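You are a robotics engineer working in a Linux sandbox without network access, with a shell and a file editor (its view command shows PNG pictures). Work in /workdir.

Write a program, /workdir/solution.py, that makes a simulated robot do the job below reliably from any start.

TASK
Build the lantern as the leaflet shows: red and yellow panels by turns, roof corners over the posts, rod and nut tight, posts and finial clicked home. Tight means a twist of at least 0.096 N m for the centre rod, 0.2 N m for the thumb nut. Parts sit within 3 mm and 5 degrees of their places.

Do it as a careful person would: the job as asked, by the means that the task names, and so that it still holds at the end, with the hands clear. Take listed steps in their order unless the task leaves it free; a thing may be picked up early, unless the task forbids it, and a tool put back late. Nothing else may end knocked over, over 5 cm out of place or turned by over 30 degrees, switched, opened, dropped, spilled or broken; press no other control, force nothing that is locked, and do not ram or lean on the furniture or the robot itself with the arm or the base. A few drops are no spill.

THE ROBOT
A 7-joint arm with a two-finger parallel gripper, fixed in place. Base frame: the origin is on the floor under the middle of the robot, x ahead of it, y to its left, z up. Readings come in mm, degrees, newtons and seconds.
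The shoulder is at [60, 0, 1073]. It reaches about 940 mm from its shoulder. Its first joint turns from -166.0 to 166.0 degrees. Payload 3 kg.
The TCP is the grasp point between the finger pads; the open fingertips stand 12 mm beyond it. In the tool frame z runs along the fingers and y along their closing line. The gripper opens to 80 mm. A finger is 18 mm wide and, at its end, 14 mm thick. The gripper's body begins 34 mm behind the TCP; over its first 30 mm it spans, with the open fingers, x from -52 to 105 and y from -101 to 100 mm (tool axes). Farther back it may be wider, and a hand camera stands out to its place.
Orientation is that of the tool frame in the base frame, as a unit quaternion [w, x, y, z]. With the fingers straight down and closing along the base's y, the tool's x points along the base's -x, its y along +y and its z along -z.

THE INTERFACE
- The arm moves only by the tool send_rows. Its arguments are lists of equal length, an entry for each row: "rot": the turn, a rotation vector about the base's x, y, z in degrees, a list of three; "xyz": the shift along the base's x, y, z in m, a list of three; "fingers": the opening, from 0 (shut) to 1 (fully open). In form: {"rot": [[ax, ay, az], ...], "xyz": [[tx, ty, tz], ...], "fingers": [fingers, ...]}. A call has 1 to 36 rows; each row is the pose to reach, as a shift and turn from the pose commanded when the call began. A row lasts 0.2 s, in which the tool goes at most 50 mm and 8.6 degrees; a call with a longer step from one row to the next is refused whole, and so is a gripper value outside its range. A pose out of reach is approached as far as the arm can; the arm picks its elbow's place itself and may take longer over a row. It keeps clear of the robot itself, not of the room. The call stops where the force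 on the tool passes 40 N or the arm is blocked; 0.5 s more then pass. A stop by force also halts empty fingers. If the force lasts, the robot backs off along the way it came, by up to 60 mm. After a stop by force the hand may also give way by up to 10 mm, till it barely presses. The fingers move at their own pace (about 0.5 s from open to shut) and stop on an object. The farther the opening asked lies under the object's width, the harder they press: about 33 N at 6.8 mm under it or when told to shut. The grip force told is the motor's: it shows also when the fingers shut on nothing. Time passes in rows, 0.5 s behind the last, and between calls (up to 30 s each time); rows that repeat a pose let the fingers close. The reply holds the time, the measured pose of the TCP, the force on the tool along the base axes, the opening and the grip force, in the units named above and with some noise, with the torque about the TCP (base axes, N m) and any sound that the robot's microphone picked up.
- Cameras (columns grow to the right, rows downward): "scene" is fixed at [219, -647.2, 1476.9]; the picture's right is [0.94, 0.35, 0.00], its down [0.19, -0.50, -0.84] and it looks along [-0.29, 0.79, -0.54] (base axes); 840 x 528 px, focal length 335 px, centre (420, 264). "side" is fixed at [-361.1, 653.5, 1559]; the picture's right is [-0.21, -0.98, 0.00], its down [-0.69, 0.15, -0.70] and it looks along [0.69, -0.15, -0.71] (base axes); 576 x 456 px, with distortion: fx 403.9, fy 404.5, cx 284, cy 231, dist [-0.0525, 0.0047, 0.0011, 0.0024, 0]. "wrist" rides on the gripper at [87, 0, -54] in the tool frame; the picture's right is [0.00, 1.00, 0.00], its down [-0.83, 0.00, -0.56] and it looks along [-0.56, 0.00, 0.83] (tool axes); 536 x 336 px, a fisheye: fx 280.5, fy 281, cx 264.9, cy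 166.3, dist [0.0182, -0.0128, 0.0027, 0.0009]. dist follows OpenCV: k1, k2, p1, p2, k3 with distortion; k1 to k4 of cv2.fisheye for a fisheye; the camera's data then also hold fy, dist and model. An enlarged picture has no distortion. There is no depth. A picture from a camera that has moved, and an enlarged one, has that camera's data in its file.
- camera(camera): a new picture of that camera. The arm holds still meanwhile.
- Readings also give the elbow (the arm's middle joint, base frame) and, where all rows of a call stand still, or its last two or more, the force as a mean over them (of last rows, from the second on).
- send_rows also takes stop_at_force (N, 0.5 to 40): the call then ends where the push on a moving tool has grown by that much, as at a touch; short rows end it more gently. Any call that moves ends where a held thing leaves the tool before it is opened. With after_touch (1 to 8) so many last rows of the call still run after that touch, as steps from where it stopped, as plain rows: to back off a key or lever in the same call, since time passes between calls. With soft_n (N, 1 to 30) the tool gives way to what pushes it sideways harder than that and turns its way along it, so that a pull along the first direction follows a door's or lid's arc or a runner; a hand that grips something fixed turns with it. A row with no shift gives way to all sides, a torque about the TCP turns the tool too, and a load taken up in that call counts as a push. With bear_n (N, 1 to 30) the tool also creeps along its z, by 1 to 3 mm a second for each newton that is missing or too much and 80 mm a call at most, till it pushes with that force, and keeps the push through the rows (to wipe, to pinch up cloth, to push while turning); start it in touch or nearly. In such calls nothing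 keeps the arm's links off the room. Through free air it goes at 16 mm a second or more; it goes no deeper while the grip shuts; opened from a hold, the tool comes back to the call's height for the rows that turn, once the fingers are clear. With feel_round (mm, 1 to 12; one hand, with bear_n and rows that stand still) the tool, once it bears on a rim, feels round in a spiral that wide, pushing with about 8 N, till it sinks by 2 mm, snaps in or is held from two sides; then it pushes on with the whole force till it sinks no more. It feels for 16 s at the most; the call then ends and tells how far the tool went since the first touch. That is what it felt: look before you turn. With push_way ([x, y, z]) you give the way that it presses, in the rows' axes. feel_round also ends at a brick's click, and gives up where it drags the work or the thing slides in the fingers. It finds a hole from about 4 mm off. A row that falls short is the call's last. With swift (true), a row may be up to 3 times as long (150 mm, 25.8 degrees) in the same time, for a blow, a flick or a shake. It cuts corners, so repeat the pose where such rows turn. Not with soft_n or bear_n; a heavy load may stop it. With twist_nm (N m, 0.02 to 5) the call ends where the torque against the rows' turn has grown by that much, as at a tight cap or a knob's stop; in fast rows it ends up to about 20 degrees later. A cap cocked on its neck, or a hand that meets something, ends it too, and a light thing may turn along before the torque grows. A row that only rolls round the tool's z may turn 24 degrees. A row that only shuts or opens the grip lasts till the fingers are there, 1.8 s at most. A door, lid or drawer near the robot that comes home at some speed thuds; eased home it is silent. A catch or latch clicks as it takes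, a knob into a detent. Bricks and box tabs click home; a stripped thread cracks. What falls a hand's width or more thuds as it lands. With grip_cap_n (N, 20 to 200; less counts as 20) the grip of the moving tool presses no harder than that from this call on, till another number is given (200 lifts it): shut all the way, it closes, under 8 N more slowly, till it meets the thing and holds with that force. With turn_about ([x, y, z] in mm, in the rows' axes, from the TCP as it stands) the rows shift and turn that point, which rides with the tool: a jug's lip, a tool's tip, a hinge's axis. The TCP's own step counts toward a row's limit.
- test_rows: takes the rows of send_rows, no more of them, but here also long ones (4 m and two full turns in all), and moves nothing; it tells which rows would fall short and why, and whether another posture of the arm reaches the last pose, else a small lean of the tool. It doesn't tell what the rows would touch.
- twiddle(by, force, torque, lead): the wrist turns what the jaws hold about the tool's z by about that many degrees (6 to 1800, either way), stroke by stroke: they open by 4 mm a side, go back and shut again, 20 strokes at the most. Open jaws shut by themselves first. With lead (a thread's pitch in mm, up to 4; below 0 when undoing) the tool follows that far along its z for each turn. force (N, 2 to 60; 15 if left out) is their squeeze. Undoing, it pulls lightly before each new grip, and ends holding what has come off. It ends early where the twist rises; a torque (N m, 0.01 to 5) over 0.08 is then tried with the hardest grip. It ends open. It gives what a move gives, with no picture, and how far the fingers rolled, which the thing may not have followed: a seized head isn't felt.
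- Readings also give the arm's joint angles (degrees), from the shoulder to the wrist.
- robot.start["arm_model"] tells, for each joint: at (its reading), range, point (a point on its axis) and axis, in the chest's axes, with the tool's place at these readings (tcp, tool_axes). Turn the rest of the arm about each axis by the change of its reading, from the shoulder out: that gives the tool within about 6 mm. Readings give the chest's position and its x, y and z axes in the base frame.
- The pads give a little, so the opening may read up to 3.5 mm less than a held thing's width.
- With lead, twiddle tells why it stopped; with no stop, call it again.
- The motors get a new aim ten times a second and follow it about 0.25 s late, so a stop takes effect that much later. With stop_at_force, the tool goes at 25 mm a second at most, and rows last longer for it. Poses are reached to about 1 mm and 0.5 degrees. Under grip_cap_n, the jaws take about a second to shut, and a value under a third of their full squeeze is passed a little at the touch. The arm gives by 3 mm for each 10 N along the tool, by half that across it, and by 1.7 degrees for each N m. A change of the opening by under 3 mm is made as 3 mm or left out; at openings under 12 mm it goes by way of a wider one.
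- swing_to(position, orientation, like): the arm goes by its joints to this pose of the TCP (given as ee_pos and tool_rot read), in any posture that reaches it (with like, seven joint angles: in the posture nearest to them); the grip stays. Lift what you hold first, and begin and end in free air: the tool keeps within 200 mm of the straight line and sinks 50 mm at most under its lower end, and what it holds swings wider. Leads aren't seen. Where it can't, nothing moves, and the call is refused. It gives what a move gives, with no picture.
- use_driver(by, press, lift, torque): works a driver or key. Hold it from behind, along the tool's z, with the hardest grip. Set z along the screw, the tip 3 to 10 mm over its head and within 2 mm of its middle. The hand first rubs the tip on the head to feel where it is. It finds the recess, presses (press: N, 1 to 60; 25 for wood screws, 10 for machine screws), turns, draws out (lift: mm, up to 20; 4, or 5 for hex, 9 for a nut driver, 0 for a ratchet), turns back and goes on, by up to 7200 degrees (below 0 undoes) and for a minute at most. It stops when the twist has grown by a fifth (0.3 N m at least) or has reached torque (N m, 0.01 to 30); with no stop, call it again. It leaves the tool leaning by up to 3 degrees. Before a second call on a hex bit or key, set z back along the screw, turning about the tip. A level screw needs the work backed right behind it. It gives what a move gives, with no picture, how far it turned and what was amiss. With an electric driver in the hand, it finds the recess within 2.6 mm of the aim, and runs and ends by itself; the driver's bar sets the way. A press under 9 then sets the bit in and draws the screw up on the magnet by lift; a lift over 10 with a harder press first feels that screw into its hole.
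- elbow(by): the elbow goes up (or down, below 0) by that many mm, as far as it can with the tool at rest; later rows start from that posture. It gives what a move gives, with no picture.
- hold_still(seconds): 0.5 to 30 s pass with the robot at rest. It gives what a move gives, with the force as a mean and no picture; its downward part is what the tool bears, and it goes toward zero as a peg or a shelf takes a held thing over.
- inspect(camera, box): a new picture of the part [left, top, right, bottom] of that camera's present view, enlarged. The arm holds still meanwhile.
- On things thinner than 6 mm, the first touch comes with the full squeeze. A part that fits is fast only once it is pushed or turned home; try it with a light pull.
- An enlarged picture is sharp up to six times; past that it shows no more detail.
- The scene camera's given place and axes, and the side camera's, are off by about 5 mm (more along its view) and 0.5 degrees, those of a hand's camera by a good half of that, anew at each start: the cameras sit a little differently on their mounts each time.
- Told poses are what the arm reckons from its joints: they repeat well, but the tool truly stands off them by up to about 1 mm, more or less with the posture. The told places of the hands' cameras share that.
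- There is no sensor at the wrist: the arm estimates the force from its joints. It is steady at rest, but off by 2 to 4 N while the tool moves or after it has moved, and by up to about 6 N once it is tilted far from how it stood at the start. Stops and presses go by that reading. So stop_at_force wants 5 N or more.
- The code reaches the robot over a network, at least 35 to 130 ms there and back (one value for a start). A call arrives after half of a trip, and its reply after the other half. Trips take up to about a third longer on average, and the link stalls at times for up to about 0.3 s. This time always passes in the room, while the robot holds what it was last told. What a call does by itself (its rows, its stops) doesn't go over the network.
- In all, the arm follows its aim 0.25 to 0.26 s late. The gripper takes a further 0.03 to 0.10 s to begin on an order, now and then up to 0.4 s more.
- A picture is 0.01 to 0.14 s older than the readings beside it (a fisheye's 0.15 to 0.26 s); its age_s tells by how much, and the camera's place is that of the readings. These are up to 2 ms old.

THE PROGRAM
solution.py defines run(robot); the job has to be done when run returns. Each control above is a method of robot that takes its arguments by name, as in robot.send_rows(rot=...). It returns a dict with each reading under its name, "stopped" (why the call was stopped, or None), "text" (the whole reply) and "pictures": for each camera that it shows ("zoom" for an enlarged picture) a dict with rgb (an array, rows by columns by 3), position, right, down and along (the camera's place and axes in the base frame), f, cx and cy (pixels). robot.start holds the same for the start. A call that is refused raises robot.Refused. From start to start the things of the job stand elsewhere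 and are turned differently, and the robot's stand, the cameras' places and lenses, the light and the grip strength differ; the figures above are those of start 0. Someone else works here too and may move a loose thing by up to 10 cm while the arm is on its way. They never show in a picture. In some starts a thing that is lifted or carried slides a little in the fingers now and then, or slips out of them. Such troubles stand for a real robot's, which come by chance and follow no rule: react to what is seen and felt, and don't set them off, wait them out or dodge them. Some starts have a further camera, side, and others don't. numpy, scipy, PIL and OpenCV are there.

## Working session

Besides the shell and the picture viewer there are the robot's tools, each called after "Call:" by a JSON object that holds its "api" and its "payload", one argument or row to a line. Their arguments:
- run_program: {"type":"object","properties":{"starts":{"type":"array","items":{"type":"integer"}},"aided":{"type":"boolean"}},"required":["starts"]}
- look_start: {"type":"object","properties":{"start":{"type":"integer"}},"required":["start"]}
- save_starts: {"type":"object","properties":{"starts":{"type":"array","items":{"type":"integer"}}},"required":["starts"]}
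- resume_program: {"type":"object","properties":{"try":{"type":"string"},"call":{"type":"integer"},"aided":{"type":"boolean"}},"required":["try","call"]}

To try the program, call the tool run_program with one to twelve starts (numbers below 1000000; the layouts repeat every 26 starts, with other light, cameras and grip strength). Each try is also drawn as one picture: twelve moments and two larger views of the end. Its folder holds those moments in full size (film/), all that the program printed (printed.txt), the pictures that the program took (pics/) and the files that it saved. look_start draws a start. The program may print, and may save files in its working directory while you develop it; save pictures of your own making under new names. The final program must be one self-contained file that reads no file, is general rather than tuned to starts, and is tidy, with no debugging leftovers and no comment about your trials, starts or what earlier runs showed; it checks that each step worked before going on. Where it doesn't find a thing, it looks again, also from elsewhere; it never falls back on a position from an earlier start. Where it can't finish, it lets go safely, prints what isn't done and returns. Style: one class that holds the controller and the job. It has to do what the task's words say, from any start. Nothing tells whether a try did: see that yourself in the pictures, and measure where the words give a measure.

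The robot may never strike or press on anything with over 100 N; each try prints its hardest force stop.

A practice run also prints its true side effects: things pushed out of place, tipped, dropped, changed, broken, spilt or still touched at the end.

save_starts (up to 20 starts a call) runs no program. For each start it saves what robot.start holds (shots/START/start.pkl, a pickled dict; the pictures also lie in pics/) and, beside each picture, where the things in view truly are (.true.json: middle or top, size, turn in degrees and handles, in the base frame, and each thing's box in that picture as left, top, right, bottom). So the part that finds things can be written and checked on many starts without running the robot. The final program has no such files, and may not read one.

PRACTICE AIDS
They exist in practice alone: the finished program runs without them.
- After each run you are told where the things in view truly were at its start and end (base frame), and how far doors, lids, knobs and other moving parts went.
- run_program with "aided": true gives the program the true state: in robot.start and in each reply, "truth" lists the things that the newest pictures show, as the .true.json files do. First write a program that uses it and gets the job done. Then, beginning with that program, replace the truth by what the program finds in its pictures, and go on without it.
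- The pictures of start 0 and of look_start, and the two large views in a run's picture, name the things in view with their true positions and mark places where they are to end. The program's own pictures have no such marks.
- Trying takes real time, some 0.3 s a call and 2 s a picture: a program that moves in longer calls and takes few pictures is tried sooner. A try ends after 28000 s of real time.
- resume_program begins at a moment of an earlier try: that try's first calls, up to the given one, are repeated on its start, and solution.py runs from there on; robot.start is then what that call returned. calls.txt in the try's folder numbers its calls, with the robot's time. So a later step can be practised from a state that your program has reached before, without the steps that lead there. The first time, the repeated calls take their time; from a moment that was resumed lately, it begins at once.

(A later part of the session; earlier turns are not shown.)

```bash
cd /workdir && sleep 420; cat m1.txt | cut -c1-400; ls runs | tail -30; ls runs/045_start73
```

```text
Trying again, as the roof has turned with the nut.
0 {'stretch': (715, 'post'), '-stretch': (-308, 'rod'), '-rad': (-365, 'rod'), 'yaw': (180, 'nut'), '-yaw': (100, 'nut'), '-room': (0, 'post', ['fill', 'install', 'push_home', 'lower', 'lower', 'move', 'send', 'send'], array([ 5., -9., 27.]))} {'post': 0.5} 15s
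Trying again, as the roof has turned with the nut.
1 {'stretch': (713, 'roof'), '-stretch': (-416, 'finial'), '-rad': (-466, 'rod'), 'yaw': (180, 'nut'), '-yaw': (100, 'rod'), '-room': (0, 'post', ['fill', 'install', 'push_home', 'lower', 'lower', 'move', 'send', 'send'], array([ 0.,  0., 14.]))} {} 16s
Trying again, as the roof has turned with the nut.
2 {'stretch': (715, 'red panel'), '-stretch': (-351, 'post'), '-rad': (-401, 'roof'), 'yaw': (180, 'nut'), '-yaw': (100, 'rod'), '-room': (0, 'post', ['fill', 'install', 'push_home', 'lower', 'lower', 'move', 'send', 'send'], array([-0., -0.,  8.]))} {} 16s
Trying again, as the roof has turned with the nut.
3 {'stretch': (714, 'yellow panel'), '-stretch': (-342, 'lamp'), '-rad': (-379, 'lamp'), 'yaw': (180, 'nut'), '-yaw': (100, 'rod'), '-room': (-1, 'post', ['fill', 'install', 'push_home', 'lower', 'lower', 'move', 'send', 'send'], array([ 0.,  0., -3.]))} {} 18s
Trying again, as the roof has turned with the nut.
4 {'stretch': (715, 'red panel'), '-stretch': (-346, 'post'), '-rad': (-400, 'nut'), 'yaw': (180, 'nut'), '-yaw': (100, 'nut'), '-room': (0, 'post', ['fill', 'install', 'push_home', 'lower', 'lower', 'move', 'send', 'send'], array([-0., -0., 20.]))} {} 18s
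Trying again, as the roof has turned with the nut.
5 {'stretch': (713, 'post'), '-stretch': (-395, 'lamp'), '-rad': (-440, 'nut'), 'yaw': (180, 'nut'), '-yaw': (100, 'rod'), '-room': (-1, 'post', ['fill', 'install', 'push_home', 'lower', 'lower', 'move', 'send', 'send'], array([-0.,  0., -0.]))} {} 19s
Trying again, as the roof has turned with the nut.
6 {'stretch': (716, 'red panel'), '-stretch': (-379, 'post'), '-rad': (-448, 'post'), 'yaw': (184, 'finial'), '-yaw': (100, 'rod'), '-room': (-1, 'post', ['fill', 'install', 'push_home', 'lower', 'lower', 'move', 'send', 'send'], array([0., 0., 1.]))} {} 16s
Trying again, as the roof has turned with the nut.
7 {'stretch': (714, 'red panel'), '-stretch': (-347, 'rod'), '-rad': (-389, 'roof'), 'yaw': (180, 'nut'), '-yaw': (100, 'nut'), '-room': (-1, 'post', ['fill', 'install', 'push_home', 'lower', 'lower', 'move', 'send', 'send'], array([ 0.,  0., 24.]))} {} 17s
Trying again, as the roof has turned with the nut.
8 {'stretch': (714, 'post'), '-stretch': (-384, 'post'), '-rad': (-437, 'roof'), 'yaw': (180, 'nut'), '-yaw': (100, 'rod'), '-room': (-1, 'post', ['fill', 'install', 'push_home', 'lower', 'lower', 'move', 'send', 'send'], array([ 0., -0.,  7.]))} {} 17s
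Trying again, as the roof has turned with the nut.
9 {'stretch': (714, 'roof'), '-stretch': (-466, 'finial'), '-rad': (-511, 'nut'), 'yaw': (180, 'nut'), '-yaw': (100, 'nut'), '-room': (0, 'post', ['fill', 'install', 'push_home', 'lower', 'lower', 'move', 'send', 'send'], array([-0., -0., 14.]))} {} 18s
Trying again, as the roof has turned with the nut.
10 {'stretch': (715, 'yellow panel'), '-stretch': (-337, 'nut'), '-rad': (-382, 'nut'), 'yaw': (180, 'nut'), '-yaw': (100, 'rod'), '-room': (0, 'post', ['fill', 'install', 'push_home', 'lower', 'lower', 'move', 'send', 'send'], array([ 0.,  0., 16.]))} {} 18s
Trying again, as the roof has turned with the nut.
11 {'stretch': (713, 'post'), '-stretch': (-320, 'rod'), '-rad': (-384, 'rod'), 'yaw': (180, 'nut'), '-yaw': (100, 'rod'), '-room': (0, 'post', ['fill', 'install', 'push_home', 'lower', 'lower', 'move', 'send', 'send'], array([  3., -10.,  16.]))} {} 19s
Trying again, as the roof has turned with the nut.
12 {'stretch': (714, 'post'), '-stretch': (-345, 'post'), '-rad': (-422, 'post'), 'yaw': (180, 'nut'), '-yaw': (100, 'rod'), '-room': (-1, 'post', ['fill', 'install', 'push_home', 'lower', 'lower', 'move', 'send', 'send'], array([ 0., -0., 22.]))} {} 18s
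Trying again, as the roof has turned with the nut.
13 {'stretch': (715, 'post'), '-stretch': (-352, 'post'), '-rad': (-417, 'nut'), 'yaw': (180, 'nut'), '-yaw': (100, 'nut'), '-room': (0, 'post', ['fill', 'install', 'push_home', 'lower', 'lower', 'move', 'send', 'send'], array([ 0.,  0., 22.]))} {} 16s
Trying again, as the roof has turned with the nut.
14 {'stretch': (714, 'yellow panel'), '-stretch': (-334, 'rod'), '-rad': (-336, 'rod'), 'yaw': (180, 'nut'), '-yaw': (100, 'rod'), '-room': (0, 'post', ['fill', 'install', 'push_home', 'lower', 'lower', 'move', 'send', 'send'], array([ 0.,  0., 14.]))} {} 17s
Trying again, as the roof has turned with the nut.
15 {'stretch': (714, 'red panel'), '-stretch': (-393, 'rod'), '-rad': (-451, 'nut'), 'yaw': (180, 'nut'), '-yaw': (100, 'rod'), '-room': (0, 'post', ['fill', 'install', 'push_home', 'lower', 'lower', 'move', 'send', 'send'], array([-0., -0., 11.]))} {} 17s
Trying again, as the roof has turned with the nut.
16 {'stretch': (715, 'post'), '-stretch': (-399, 'post'), '-rad': (-451, 'nut'), 'yaw': (180, 'nut'), '-yaw': (100, 'nut'), '-room': (-1, 'post', ['fill', 'install', 'push_home', 'lower', 'lower', 'move', 'send', 'send'], array([-0., -0.,  4.]))} {} 18s
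Trying again, as the roof has turned with the nut.
17 {'stretch': (715, 'rod'), '-stretch': (-373, 'rod'), '-rad': (-424, 'nut'), 'yaw': (180, 'nut'), '-yaw': (100, 'nut'), '-room': (-1, 'post', ['fill', 'install', 'push_home', 'lower', 'lower', 'move', 'send', 'send'], array([ 0., -0.,  1.]))} {} 20s
Trying again, as the roof has turned with the nut.
18 {'stretch': (714, 'yellow panel'), '-stretch': (-367, 'rod'), '-rad': (-416, 'rod'), 'yaw': (180, 'nut'), '-yaw': (100, 'nut'), '-room': (0, 'post', ['fill', 'install', 'push_home', 'lower', 'lower', 'move', 'send', 'send'], array([ 0.,  0., 15.]))} {} 20s
Trying again, as the roof has turned with the nut.
19 {'stretch': (715, 'post'), '-stretch': (-367, 'finial'), '-rad': (-415, 'finial'), 'yaw': (181, 'finial'), '-yaw': (100, 'nut'), '-room': (-1, 'post', ['fill', 'install', 'push_home', 'lower', 'lower', 'move', 'send', 'send'], array([-0., -0., 27.]))} {} 20s
Trying again, as the roof has turned with the nut.
20 {'stretch': (714, 'post'), '-stretch': (-302, 'rod'), '-rad': (-340, 'rod'), 'yaw': (180, 'nut'), '-yaw': (100, 'nut'), '-room': (-1, 'post', ['fill', 'install', 'push_home', 'lower', 'lower', 'move', 'send', 'send'], array([-0.,  0., 25.]))} {} 21s
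Trying again, as the roof has turned with the nut.
21 {'stretch': (714, 'red panel'), '-stretch': (-286, 'rod'), '-rad': (-319, 'rod'), 'yaw': (180, 'nut'), '-yaw': (100, 'rod'), '-room': (0, 'post', ['fill', 'install', 'push_home', 'lower', 'lower', 'move', 'send', 'send'], array([-0., -0., 10.]))} {} 19s
Trying again, as the roof has turned with the nut.
22 {'stretch': (715, 'red panel'), '-stretch': (-340, 'lamp'), '-rad': (-386, 'nut'), 'yaw': (180, 'nut'), '-yaw': (100, 'rod'), '-room': (0, 'post', ['fill', 'install', 'push_home', 'lower', 'lower', 'move', 'send', 'send'], array([0., 0., 8.]))} {} 17s
045_start81
045_start82
045_start83
045_start84
046_start79
047_start79
048_start75
048_start78
048_start80
048_start82
049_start85
049_start86
049_start87
049_start88
049_start89
049_start90
049_start91
049_start92
050_start100
050_start93
050_start94
050_start95
050_start96
050_start97
050_start98
050_start99
051_start96
052_start94
053_start93
054_start100
calls.txt
film.png
printed.txt
solution.py
```

```bash
cd /workdir && tail -6 m1.txt | cut -c1-200; grep -c SLACK m1.txt; ls runs/048_start75 | grep -v fit | head -40; tail -3 runs/048_start75/truth.txt | cut -c1-600; grep -n "roof" runs/048_start75/log.txt | tail -12 | cut -c1-200
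```

```text
Trying again, as the roof has turned with the nut.
21 {'stretch': (714, 'red panel'), '-stretch': (-286, 'rod'), '-rad': (-319, 'rod'), 'yaw': (180, 'nut'), '-yaw': (100, 'rod'), '-room': (0, 'post', ['fill', 'install', 'push_home', 'lower', 'lower', 
Trying again, as the roof has turned with the nut.
22 {'stretch': (715, 'red panel'), '-stretch': (-340, 'lamp'), '-rad': (-386, 'nut'), 'yaw': (180, 'nut'), '-yaw': (100, 'rod'), '-room': (0, 'post', ['fill', 'install', 'push_home', 'lower', 'lower',
Trying again, as the roof has turned with the nut.
23 {'stretch': (714, 'red panel'), '-stretch': (-377, 'lamp'), '-rad': (-420, 'nut'), 'yaw': (180, 'nut'), '-yaw': (100, 'nut'), '-room': (-1, 'post', ['fill', 'install', 'push_home', 'lower', 'lower'
0
calls.txt
end.pkl
film.png
log.txt
printed.txt
solution.py
step01.pkl
step02.pkl
step03.pkl
step04.pkl
step05.pkl
step06.pkl
step07.pkl
step08.pkl
step09.pkl
step10.pkl
step11.pkl
step12.pkl
step13.pkl
step14.pkl
step15.pkl
step16.pkl
step17.pkl
step18.pkl
trace.txt
truth.txt
739 [('lantern base', [525.0, 367.0, 763.0], -29.0, 0), ('red panel', [558.0, 426.0, 822.0], -30.0, 0), ('yellow panel', [593.0, 367.0, 822.0], -89.0, 0), ('red panel', [560.0, 309.0, 822.0], -150.0, 0), ('yellow panel', [491.0, 425.0, 822.0], -149.0, 0), ('red panel', [458.0, 366.0, 822.0], -90.0, 0), ('yellow panel', [492.0, 308.0, 822.0], 151.0, 0), ('tube lamp', [525.0, 366.0, 811.0], 1.0, 0), ('spoked top frame', [526.0, 367.0, 896.0], -30.0, 0), ('lantern roof', [526.0, 367.0, 925.0], -87.0, 0), ('centre rod', [525.0, 367.0, 875.0], 110.0, 0), ('thumb nut', [525.0, 367.0, 955.0], 141.0, 
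740 [('lantern base', [525.0, 367.0, 763.0], -29.0, 0), ('red panel', [558.0, 426.0, 822.0], -30.0, 0), ('yellow panel', [593.0, 367.0, 822.0], -89.0, 0), ('red panel', [560.0, 309.0, 822.0], -150.0, 0), ('yellow panel', [491.0, 425.0, 822.0], -149.0, 0), ('red panel', [458.0, 366.0, 822.0], -90.0, 0), ('yellow panel', [492.0, 308.0, 822.0], 151.0, 0), ('tube lamp', [525.0, 366.0, 811.0], 1.0, 0), ('spoked top frame', [526.0, 367.0, 896.0], -30.0, 0), ('lantern roof', [526.0, 367.0, 925.0], -87.0, 0), ('centre rod', [525.0, 367.0, 875.0], 110.0, 0), ('thumb nut', [525.0, 367.0, 955.0], 141.0, 
750 [('lantern base', [525.0, 367.0, 763.0], -29.0, 0), ('red panel', [558.0, 426.0, 822.0], -30.0, 0), ('yellow panel', [593.0, 367.0, 822.0], -89.0, 0), ('red panel', [560.0, 309.0, 822.0], -150.0, 0), ('yellow panel', [491.0, 425.0, 822.0], -149.0, 0), ('red panel', [458.0, 366.0, 822.0], -90.0, 0), ('yellow panel', [492.0, 308.0, 822.0], 151.0, 0), ('tube lamp', [525.0, 366.0, 811.0], 1.0, 0), ('spoked top frame', [526.0, 367.0, 896.0], -30.0, 0), ('lantern roof', [526.0, 367.0, 925.0], -87.0, 0), ('centre rod', [525.0, 367.0, 875.0], 110.0, 0), ('thumb nut', [525.0, 367.0, 955.0], 141.0, 
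10: search9 #23 roof 0.85 [244.9 478.1 746.8 | 0.0 0.0 73.5] true-fit [-0.9 -1.1  1.2] tilt 0/0.0 yaw -46 2.3s
248:--- step 16 roof at [0.0 0.0 160.7 | 0.0 0.0 0.0]
251: search106 #562 roof 0.81 [244.1 477.4 747.7 | 0.0 0.0 13.6] true-fit [-0.1 -0.4  0.3] tilt 0/0.0 yaw -46 0.9s
252: fit107 #562 roof q=0.97 seen 1.00 d [-0.0 -0.0 -0.0 | 0.1 -0.0 0.0] settle 0 of 0.97 0.97 true-fit [-0.1 -0.4  0.4] tilt 0/0.1 yaw -46
253: plan roof H pick [ 0. -0. 35.] 429 tests 1 0.0s
254: fit108 #565 roof q=0.94 seen 0.87 d [-0.0 -0.1 -0.2 | 0.0 -0.0 0.0]  true-fit [-0.1 -0.3  0.5] tilt 0/0.1 yaw -46
257: fit110 #572 roof held q=0.92 seen 0.62 d [0.0 0.2 0.0 | -0.1 0.1 0.4] foot [0.1 0.3 0. ] first 0.92 true-fit [0.6 0.5 0.2] tilt 15/14.9 yaw -111
262: fit112 #593 roof q=0.93 seen 0.95 d [1.5 -0.1 -0.4 | 0.1 -0.0 4.6]  true-fit [0.4 0.2 0.5] tilt 0/0.1 yaw -90
265: fit113 #595 roof q=0.93 seen 0.95 d [1.3 -0.1 -0.5 | 0.1 -0.0 -0.4]  true-fit [0.6 0.3 0.5] tilt 0/0.1 yaw -90
294: fit132 #699 roof q=0.94 seen 0.79 d [1.0 0.0 -0.2 | 0.1 -0.0 -5.2]  true-fit [-0.1  0.2  0.7] tilt 0/0.1 yaw -89
304: fit135 #722 roof q=0.91 seen 0.79 d [0.5 0.2 -0.4 | 0.1 -0.0 -7.7]  true-fit [0.  0.  0.9] tilt 0/0.1 yaw -87
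```

```bash
cd /workdir && cat src/z_dev.py; df -h /workdir | tail -1
```

```text
# ================= development only
import pickle,time,traceback,sys,builtins
np.set_printoptions(precision=2,suppress=True,linewidth=200)
LOGF=[None]
def log(*a):
    if LOGF[0] is None: LOGF[0]=open('log.txt','w')
    builtins.print(*a,file=LOGF[0],flush=True)
QUIET=[0]
def print(*a):
    log('!!',*a)
    if not QUIET[0]: builtins.print(*a)
def draw(v,items,others=()):
    im=np.ascontiguousarray(np.clip((v.image[:,:,::-1]/255.)**0.7*255,0,255).astype(np.uint8))
    for m,T in items:
        P=moved(T,outline(m,moved(inv(T),v.camera[:3,3]))[:,:3]); P=P[~hidden(v.camera[:3,3],P,[*placed(T,m.solids),*v.hand,*others])]
        for p in project(v,P):
            if np.all(np.abs(p)<5000): cv2.circle(im,tuple(int(a) for a in p*16),12,(0,255,0),-1,cv2.LINE_AA,4)
    return im
def p6(T): return '[%s | %s]'%(' '.join('%.1f'%a for a in T[:3,3]),' '.join('%.1f'%a for a in turn_of(T)))
class Counted:
    def __init__(s,r,n=0): s.r=r; s.n=n; s.start=r.start; s.Refused=r.Refused; s.spent={}; s.truth=r.start.get('truth'); s.known={}; s.quiet=set()
    def __getattr__(s,name):
        f=getattr(s.r,name)
        def g(**k):
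            s.n+=1; t=time.time(); o=f(**k); s.spent[name]=s.spent.get(name,0)+time.time()-t
            if o.get('truth'): s.truth=o['truth']
            odd=[l for l in o['text'].split('\n') if not l.startswith(('t:','joints allow','ee_pos','tool_rot','ft_force','torque','gripper_w','grip_f','joint an','elbow','chest','mean force','every row','stops so far','picture','The picture'))]
            if odd and name not in('camera','inspect'): log('   #%d %s %s: %s'%(s.n,name,{a:b for a,b in k.items() if a not in('rot','xyz','fingers')},' / '.join(odd)[:300]))
            if 'ee_pos' in o: s.trace.write('%d %s t%.1f %s w%.1f g%.0f F%s J%s %s\n'%(s.n,name,o['t'],o['ee_pos'],o['gripper_width'],o['grip_force'],o['ft_force'],[round(a) for a in o['joint angles']],{a:b for a,b in k.items() if a not in('rot','xyz','fingers')} or '')); s.trace.flush()
            return o
        return g
NAMES={'roof':'lantern roof','base':'lantern base','lantern':'lantern base'}
class Dev(LanternBuilder):
    def __init__(s,robot,state=None):
        s.k=0; s.t0=time.time(); s.step=0; s.skip=0
        if state is None: LanternBuilder.__init__(s,Counted(robot))
        else:
            d=pickle.load(open('/workdir/runs/%s/%s.pkl'%state,'rb')); s.__dict__.update(d); s.robot=Counted(robot,d['calls']); s.reply=robot.start
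            for t in s.things: t.model=SHAPES.get(t.kind,t.model)
            if 'to_do' not in d: s.step-=1
            s.clicked=False; s.felt=[]; s.no_thread=False; s.to_do=[k for k,S in STEPS for _ in S]; s.origin=d.get('origin'); s.joints=robot.start['joint angles']; s.way=d.get('way'); s.troubles=0; s.dice=np.random.default_rng(0); s.roof_grip=d.get('roof_grip'); s.roof_allowance=0.5
            if 'spots' not in d: s.spots=[pose(s.base.pose[:3,3],(0,0,s.ahead()))@pose((-150,y,0)) for y in (0,-45,45,-90,90)]
        s.robot.trace=open('trace.txt','w')
    def save(s,name):
        d={k:v for k,v in s.__dict__.items() if k not in('robot','reply','t0')}; d['calls']=s.robot.n
        w=d['wide_view']; d['wide_view']=SimpleNamespace(**{**vars(w),'image':np.zeros(w.image.shape[:2]+(1,),np.uint8),'edges':None})
        pickle.dump(d,open(name+'.pkl','wb')); log('== saved',name,'call',s.robot.n,'real %.0f s'%(time.time()-s.t0),'sim',s.reply.get('t'),{k:round(v) for k,v in s.robot.spent.items()})
    def true(s,kind,T,model):
        key=NAMES.get(kind,kind); c=moved(T,(0,0,23) if key=='lantern base' else model.middle)
        L=sorted([t for t in (s.robot.truth or []) if key in t['name']],key=lambda t:norm(np.array(t['centre'])-c))
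        return 'true-fit %s tilt %d/%.1f yaw %d'%((np.array(L[0]['centre'])-c).round(1),L[0]['tilt'],tilt_of(T),L[0]['yaw']) if L else ''
    def view_of(s,picture):
        v=LanternBuilder.view_of(s,picture); v.n=s.robot.n; return v
    def look_at(s,*a,**k):
        v=LanternBuilder.look_at(s,*a,**k)
        if s.robot.truth: open('truth.txt','a').write('%d %s\n'%(s.robot.n,[(t['name'],t['centre'],t['yaw'],t['tilt']) for t in s.robot.truth]))
        return v
    batch=None
    def fit(s,views,thing,start,spread,parts=(),**o):
        f=LanternBuilder.fit(s,views,thing,start,spread,parts,**o); rec=(views,SimpleNamespace(**{**vars(thing),'pose':start}),thing is s.held,spread,o,f,s.solids(thing,*parts)+(placed(s.tool@s.hold,s.held.model.solids) if s.held and s.held is not thing else []))
        if s.batch is None: s.record(*rec)
        else: s.batch.append(rec)
        return f
    def record(s,views,thing,held,spread,o,f,oth,extra=''):
        s.k+=1; A=o.get('about',pose(thing.pose[:3,3])); d=inv(A)@f.pose@inv(thing.pose)@A
        log(' fit%d #%d %s%s q=%.2f seen %.2f'%(s.k,s.robot.n,thing.kind,' held' if held else '',f.support,f.seen),'d',p6(d),extra,s.true(thing.kind,f.pose,thing.model))
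        im=draw(views[0],[(thing.model,f.pose)],oth); cv2.putText(im,'%d %s %.2f'%(s.k,thing.kind,f.support),(4,30),0,0.5,(0,255,255),1); cv2.imwrite('fit%03d.jpg'%s.k,im)
        pickle.dump(dict(views=[SimpleNamespace(**{**v.__dict__,'image':None,'edges':None}) for v in views],kind=thing.kind,model=thing.model if thing.kind=='lantern' else None,pose=thing.pose,spread=spread,o=o,others=oth,result=f.pose),open('fit%03d.pkl'%s.k,'wb'))
    def measure_hold(s):
        s.batch=[]; old=s.hold
        try: LanternBuilder.measure_hold(s)
        finally:
            B,s.batch=s.batch,None
            if B:
                f=next((b[5] for b in B if s.held and b[5].pose is s.held.pose),max((b[5] for b in B),key=lambda f:f.support))
                s.record(*B[0][:5],f,B[0][6],'foot %s first %.2f'%((s.hold-old)[:3,3].round(1),B[0][5].support))
    def settle(s,part,views,start):
        s.batch=[]; r=LanternBuilder.settle(s,part,views,start); B,s.batch=s.batch,None
        k=next((i for i,b in enumerate(B) if b[5] is r),0); s.record(*B[k],'settle %d of %s'%(k,' '.join('%.2f'%b[5].support for b in B))); return r
    def measure_lantern(s,way,spread,reach=0,**k):
        old,s.batch=s.batch,[]
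        try: return LanternBuilder.measure_lantern(s,way,spread,reach,**k)
        finally:
            B,s.batch=s.batch,old
            if B: s.record(*max(B,key=lambda b:b[5].support*ramp(b[5].seen,0,0.2)),'WIDE' if reach else '')
    def roof_turn(s):
        s.batch=[]; r=None
        try:
            r=LanternBuilder.roof_turn(s)
            if s.fake and sys._getframe(1).f_code.co_name=='fasten': s.fake=0; log('!! FAKE TURN'); return -4.5
            return r
        finally:
            B,s.batch=s.batch,None; y={t['name']:t['yaw'] for t in s.robot.truth or []}
            if B: s.record(*max(B,key=lambda b:b[5].support))
            log(' ROOF TURN',r and round(r,1),'true',(y['lantern roof']-y['lantern base']+30)%60-30 if 'lantern roof' in y and 'lantern base' in y else None)
    drop=0; fake=0
    def pass_through(s,waypoints):
        if s.drop and s.held:
            s.drop-=1; P=[step for a,b in zip([s.aim,*waypoints],waypoints) for step in s.path(a,b)]
            n=min(len(P)-1,1+int(np.random.default_rng(s.robot.n).uniform(0.1,1.0)*len(P))); s.send(P[:n]); s.opening=s.way.width+14; s.send(P[n-1:n+2]+[P[min(n+1,len(P)-1)]]*6)
            log('!! DEV DROP'); log(' from',p6(s.tool@s.hold)); s.lose()
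        LanternBuilder.pass_through(s,waypoints)
    quick=False
    def unwind(s,thoroughly=True):
        if s.quick and s.troubles>3: raise KeyError('enough')
        j=s.joints; LanternBuilder.unwind(s,thoroughly); log(' joints',[round(a) for a in j],*(['UNWOUND',[round(a) for a in s.joints]] if s.joints is not j else []))
    def put_down(s,where):
        LanternBuilder.put_down(s,where); log(' put down #%d'%s.robot.n,p6(where),s.posture(s.aim).round())
    def search(s,kind,views,*a,**k):
        t=time.process_time(); b=LanternBuilder.search(s,kind,views,*a,**k); s.k+=1
        log(' search%d'%s.k,'#%d'%s.robot.n,kind,'%.2f'%b.score,p6(b.pose) if b.pose is not None else None,s.true(kind,b.pose,b.model) if b.pose is not None else '','%.1fs'%(time.process_time()-t))
        cv2.imwrite('fit%03d.jpg'%s.k,draw(views[-1],[(b.model,b.pose)] if b.pose is not None else []))
        pickle.dump(dict(views=[SimpleNamespace(**{**v.__dict__,'image':None,'edges':None}) for v in views],kind=kind,result=b.pose,others=s.solids()),open('fit%03d.pkl'%s.k,'wb'))
        return b
    def plan(s,part,way,goals):
        t=time.process_time(); n=s.robot.n; r=LanternBuilder.plan(s,part,way,goals); P=r and part.pose@r[0]@r[1]
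        log(' plan',part.kind,'H' if way is HANDLING[part.kind] else ([r.way is way for r in RESCUES[part.kind]]+[True]).index(True),*(['pick',s.posture(P).round(),'%.0f'%s.stretch(P)] if r else ['NONE']),'tests',s.robot.n-n,'%.1fs'%(time.process_time()-t)); return r
    def present(s,*a):
        r=LanternBuilder.present(s,*a); H=s.home(r); log(' put',s.posture(H).round(),'%.0f'%s.stretch(H)); return r
    def press_home(s,part):
        log('!! PRESS',*s.lows); s.lows=[]; LanternBuilder.press_home(s,part)
    def pick(s,*a):
        s.current=a[0]; r=LanternBuilder.pick(s,*a); log(' picked #%d w %.1f g %.0f'%(s.robot.n,s.width,s.reply['grip_force']))
        if s.drop_low:
            s.drop=s.drop_low=0; g=np.random.default_rng(s.robot.n); T=pose(g.normal(0,2,3)*(1,1,0)+(0,0,4))@turned(s.aim,s.aim[:3,3],g.normal(0,2.5,3)); s.move(T); s.grip(s.way.width+10)
            log('!! DEV DROP LOW'); s.lose()
        return r
    drop_low=0; drop_late=0
    def suit_arm(s,seat):
        if s.drop_late: s.drop,s.drop_late=1,0
        return LanternBuilder.suit_arm(s,seat)
    def nudge(s,part):
        p=part.pose; log('!! NUDGE',part.kind); LanternBuilder.nudge(s,part); log(' nudged #%d'%s.robot.n,(part.pose-p)[:3,3].round(),s.posture(s.aim).round())
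    def turn_over(s,part):
        log('!! TURN OVER'); LanternBuilder.turn_over(s,part)
    def lower(s,home,height,*a,**k):
        h=LanternBuilder.lower(s,home,height,*a,**k); s.lows.append('%.1f>%.1f'%(height,h)); return h
    lows=[]
    def enter(s,home,gate,tries):
        s.lows=[]; n=s.robot.n
        try: h=LanternBuilder.enter(s,home,gate,tries); log(' entered #%d gate %s at'%(s.robot.n,gate),((h-home)[:3,3]@np.array([np.cross(UP,unit(home[:3,1]*(1,1,0))),unit(home[:3,1]*(1,1,0))]).T).round(1),'calls',s.robot.n-n,*[l for l in s.lows[1:] if l.startswith('%.1f>'%(gate-2.7))]); return h
        except RuntimeError: log(' not entered',gate,*s.lows); raise
        finally: s.lows=[]
    def confirm(s,part,*a):
        log(' lows',*s.lows); s.lows=[]; return LanternBuilder.confirm(s,part,*a)
    def fill(s,kind,seat):
        if any(t.kind==kind and t.seat is not None and apart(t.seat,seat)<5 for t in s.things): return
        s.save('step%02d'%(s.step+1)); s.step+=1; log('--- step',s.step,kind,'at',p6(seat)); LanternBuilder.fill(s,kind,seat)
    def find_base(s):
        if s.base is None: LanternBuilder.find_base(s)
    def calibrate(s):
        LanternBuilder.calibrate(s); log('mount',p6(s.mount))
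    def survey(s,kinds):
        if len(s.things)==1 or kinds is not LEAST_SCORE: LanternBuilder.survey(s,kinds); log('cast',s.cast,len(s.things))
def devrun(robot,state=None,job=None):
    b=Dev(robot,state)
    try: (job or LanternBuilder.build)(b); print('DONE')
    except Exception: print(traceback.format_exc()[-500:])
    b.save('end'); builtins.print('step',b.step,'real %.0f s'%(time.time()-b.t0),'sim',b.reply.get('t'))
def ld(f):
    import glob,os
    d=pickle.load(open(f,'rb'))
    D=os.path.dirname(f); C=[int(l.split()[0]) for l in open(D+'/calls.txt') if l.split()[-1] in('camera','inspect')]
    P=sorted(glob.glob(D+'/pics/*.png'),key=lambda p:int(os.path.basename(p).split('_')[0])); M=dict(zip(C[::-1],P[::-1]))
    for v in d['views']:
        g=[M[v.n]]; v.file=g[0]; v.image=cv2.GaussianBlur(cv2.imread(g[0])[:,:,::-1].astype(np.float32),(0,0),0.8); v.edges=edge_field(v.image)
    d['model']=d.get('model') or SHAPES[d['kind']]
    return d
def refit(f,**k):
    d={**ld(f),**k}; t=time.time(); r=fit_outline(d['views'],d['model'],d['pose'],d['spread'],others=d['others'],**d['o']); return d,r

def drops(b):
    b.find_base(); b.survey(LEAST_SCORE); b.spots+=[pose(r.pose[:3,3],(0,0,b.ahead())) for r in b.loose("roof")]; b.quick=True; QUIET[0]=1
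    rng=np.random.default_rng(int(b.base.pose[0,3]*10)); fails=0
    for kind,seats in STEPS:
        for seat in sorted(seats,key=lambda seat:-apart(b.base.pose@seat,pose(b.shoulder))):
            b.drop=int(rng.random()<(0.5 if kind in PANELS else 0.15)); b.drop_low=b.drop and rng.random()<0.4
            if kind=='nut': b.no_thread=rng.random()<0.7; b.drop=b.drop_low=0; b.fake=1
            try: b.fill(kind,seat)
            except (RuntimeError,KeyError) as e:
                print('GAVE UP',kind,e)
                part=min(b.loose(kind),key=lambda t:apart(t.pose,pose(b.shoulder)),default=None)
                if kind in('rod','frame','roof','nut'): return
                if getattr(b,'current',None) is not None and b.current.seat is None: b.current.kind='junk'

def lying(kind,centre,yaw,**k):
    def job(b):
        b.grip(80); b.find_base(); b.survey([n for n in LEAST_SCORE if n!=kind])
        b.things.append(SimpleNamespace(kind=kind,model=SHAPES[kind],seat=None,pose=pose(centre,(0,0,yaw))@pose(turn=(0,90,0))@pose(-SHAPES[kind].middle)))
        b.quick=True; b.fill(kind,dict(STEPS)[kind][0])
    return job

def mid(robot):
    """Makes a resumed start look like a first one."""
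    import glob
    s0=pickle.load(open(sorted(glob.glob('/workdir/shots/*/start.pkl'))[0],'rb'))
    robot.start['arm_model']=s0['arm_model']; robot.start['pictures']=robot.camera(camera='wrist')['pictures']
    return robot

def redrops(kinds,n):
    def job(b):
        b.find_base(); b.survey(LEAST_SCORE); b.spots+=[pose(r.pose[:3,3],(0,0,b.ahead())) for r in b.loose("roof")]; QUIET[0]=1
        rng=np.random.default_rng(int(b.base.pose[0,3]*100)); kind=kinds[rng.integers(len(kinds))]; out=[kind]
        seat=dict(STEPS)[kind][0]; part=min(b.loose(kind),key=lambda t:apart(t.pose,pose(b.shoulder))); b.fetch(part,seat); first=raised(part.pose@inv(b.hold),80)
        for k in range(n):
            b.troubles=0; log('--- step',k,'DROP'); mode=rng.random()
            try:
                if k: b.unwind(); b.travel(b.in_reach(hand_pose(first[:3,3],bearing(first[:3,3]-b.shoulder)+20,b.posture(b.aim)[1]*-1)))
                if mode<0.4: b.watch_lantern(b.way)
                b.drop=1; b.present(seat,0)
            except RuntimeError as e: print('first',e); b.back_off(seat)
            b.drop=0
            for attempt in range(1,6):
                b.troubles=attempt; b.save('try%d_%d'%(k,attempt))
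                try: b.unwind(); b.fetch(part,seat); print('RECOVERED',attempt); out.append(attempt); break
                except (RuntimeError,b.robot.Refused) as e: print('Trying again',e); b.back_off(seat); last=str(e)
            else: out.append(last); break
        builtins.print(out)
    return job

def drops2(b):
    b.find_base(); b.survey(LEAST_SCORE); b.spots+=[pose(r.pose[:3,3],(0,0,b.ahead())) for r in b.loose("roof")]; QUIET[0]=1
    rng=np.random.default_rng(int(b.base.pose[0,3]*10)); out=[]
    P={'rod':0,'lamp':.6,'post':.17,'frame':.7,'roof':.7,'nut':.7,'finial':.9}
    for kind,seats in STEPS:
        for seat in sorted(seats,key=lambda seat:-apart(b.base.pose@seat,pose(b.shoulder))):
            drop=rng.random()<P.get(kind,.3); late=rng.random()<0.35; b.drop=int(drop and not late); b.drop_late=int(drop and late)
            try:
                b.fill(kind,seat)
                if drop or b.troubles: out.append('%s%s:%d'%(kind,'*'*drop+'L'*(drop and late),b.troubles))
            except (RuntimeError,KeyError) as e:
                print('GAVE UP',kind,e); out.append('%s%s:FAIL'%(kind,'*'*drop+'L'*(drop and late)))
                if kind in('rod','frame','roof','nut'): builtins.print(out); return
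                if getattr(b,'current',None) is not None and b.current.seat is None: b.current.kind='junk'
    builtins.print(out)

def again(robot,*states):
    """Resumes at whichever saved state matches, and has another go at the part that was given up."""
    st=min(states,key=lambda st:norm(pickle.load(open('/workdir/runs/%s/%s.pkl'%st[:2],'rb'))['tool'][:3,3]-robot.start['ee_pos']))
    def job(b):
        kind=st[2]; junk=[t for t in b.things if t.kind=='junk']
        if junk:
            for t in b.loose(kind): t.kind='other'
            junk[0].kind=kind; junk[0].model=SHAPES[kind]
        seat=[S for S in dict(STEPS)[kind] if not any(t.kind==kind and t.seat is not None and apart(t.seat,S)<5 for t in b.things)][0]
        b.fill(kind,seat)
    devrun(robot,st[:2],job)
/dev/vda        252G  4.2G   78G   6% /
```

```bash
cd /workdir && for d in runs/04[2-9]* runs/05*; do [ -f $d/log.txt ] && { r=$(grep "ROOF TURN" $d/log.txt | awk '{printf "%s/%s ", $3, $5}'); [ -n "$r" ] && echo "${d#runs/}: $r"; }; done
```

```text
042_start54: 0.3/None -1.8/None 0.7/None 0.8/None 
042_start55: -0.1/None -0.1/None 2.6/None 
042_start56: -0.5/None -0.2/None -0.4/None 
042_start57: 0.7/None 0.7/None -0.5/None 
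042_start58: -6.9/None 0.3/None 0.2/None -1.2/None 
042_start59: 0.3/None 0.3/None 0.2/None 
042_start60: -0.3/None -0.4/None -2.1/None 
042_start61: 0.1/None 0.1/None 0.0/None 0.8/None 0.7/None 
042_start62: -0.1/None -0.1/None -0.2/None 
042_start63: -0.3/None -0.2/None -0.4/None 
042_start64: -0.3/None -0.3/None -0.4/None 
043_start65: 0.2/0.0 0.1/0.0 0.4/0.0 
043_start66: 0.1/0.0 5.8/6.0 -5.1/-5.0 0.5/0.0 18.3/18.0 -0.5/-1.0 -0.3/-1.0 -0.1/0.0 
043_start67: -0.3/0.0 -0.2/0.0 -4.4/-4.0 -4.9/-5.0 -4.8/-5.0 -4.7/-5.0 -4.7/-5.0 -4.7/-5.0 -4.7/-5.0 -4.7/-5.0 -4.8/-5.0 -4.8/-4.0 -4.7/-4.0 
043_start68: -0.2/0.0 -0.1/0.0 1.1/1.0 
044_start69: -0.2/-1.0 -0.0/-1.0 13.4/13.0 16.5/16.0 1.0/1.0 -0.3/-1.0 29.4/29.0 0.2/0.0 
044_start71: -0.1/-1.0 -0.0/0.0 -0.1/0.0 -0.3/-1.0 -3.8/-4.0 2.5/2.0 2.6/3.0 
044_start72: 0.2/0.0 0.2/0.0 0.2/1.0 0.2/0.0 2.4/2.0 2.2/3.0 
048_start75: -0.4/-1.0 -0.2/0.0 2.3/2.0 
048_start78: -1.1/-1.0 -1.2/-1.0 -10.3/-10.0 6.0/6.0 0.5/1.0 0.5/1.0 3.6/4.0 
048_start80: 1.3/1.0 1.3/1.0 -3.7/-4.0 0.8/1.0 0.6/1.0 
048_start82: -0.7/0.0 -5.0/-5.0 3.4/4.0 1.4/2.0 1.4/2.0 
050_start100: -7.9/-8.0 0.3/0.0 
050_start93: 0.2/0.0 
050_start94: -0.8/0.0 -0.8/0.0 -0.8/0.0 
050_start95: 0.1/1.0 0.3/1.0 -0.1/1.0 
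050_start96: -0.0/-1.0 
050_start97: -0.4/-1.0 -0.4/-1.0 -0.6/-1.0 
050_start99: -0.4/0.0 -0.2/0.0 -0.4/0.0 
054_start100: 0.4/0.0 4.8/4.0 4.9/4.0 -6.1/-6.0 -2.0/-2.0 -4.0/-4.0 
```

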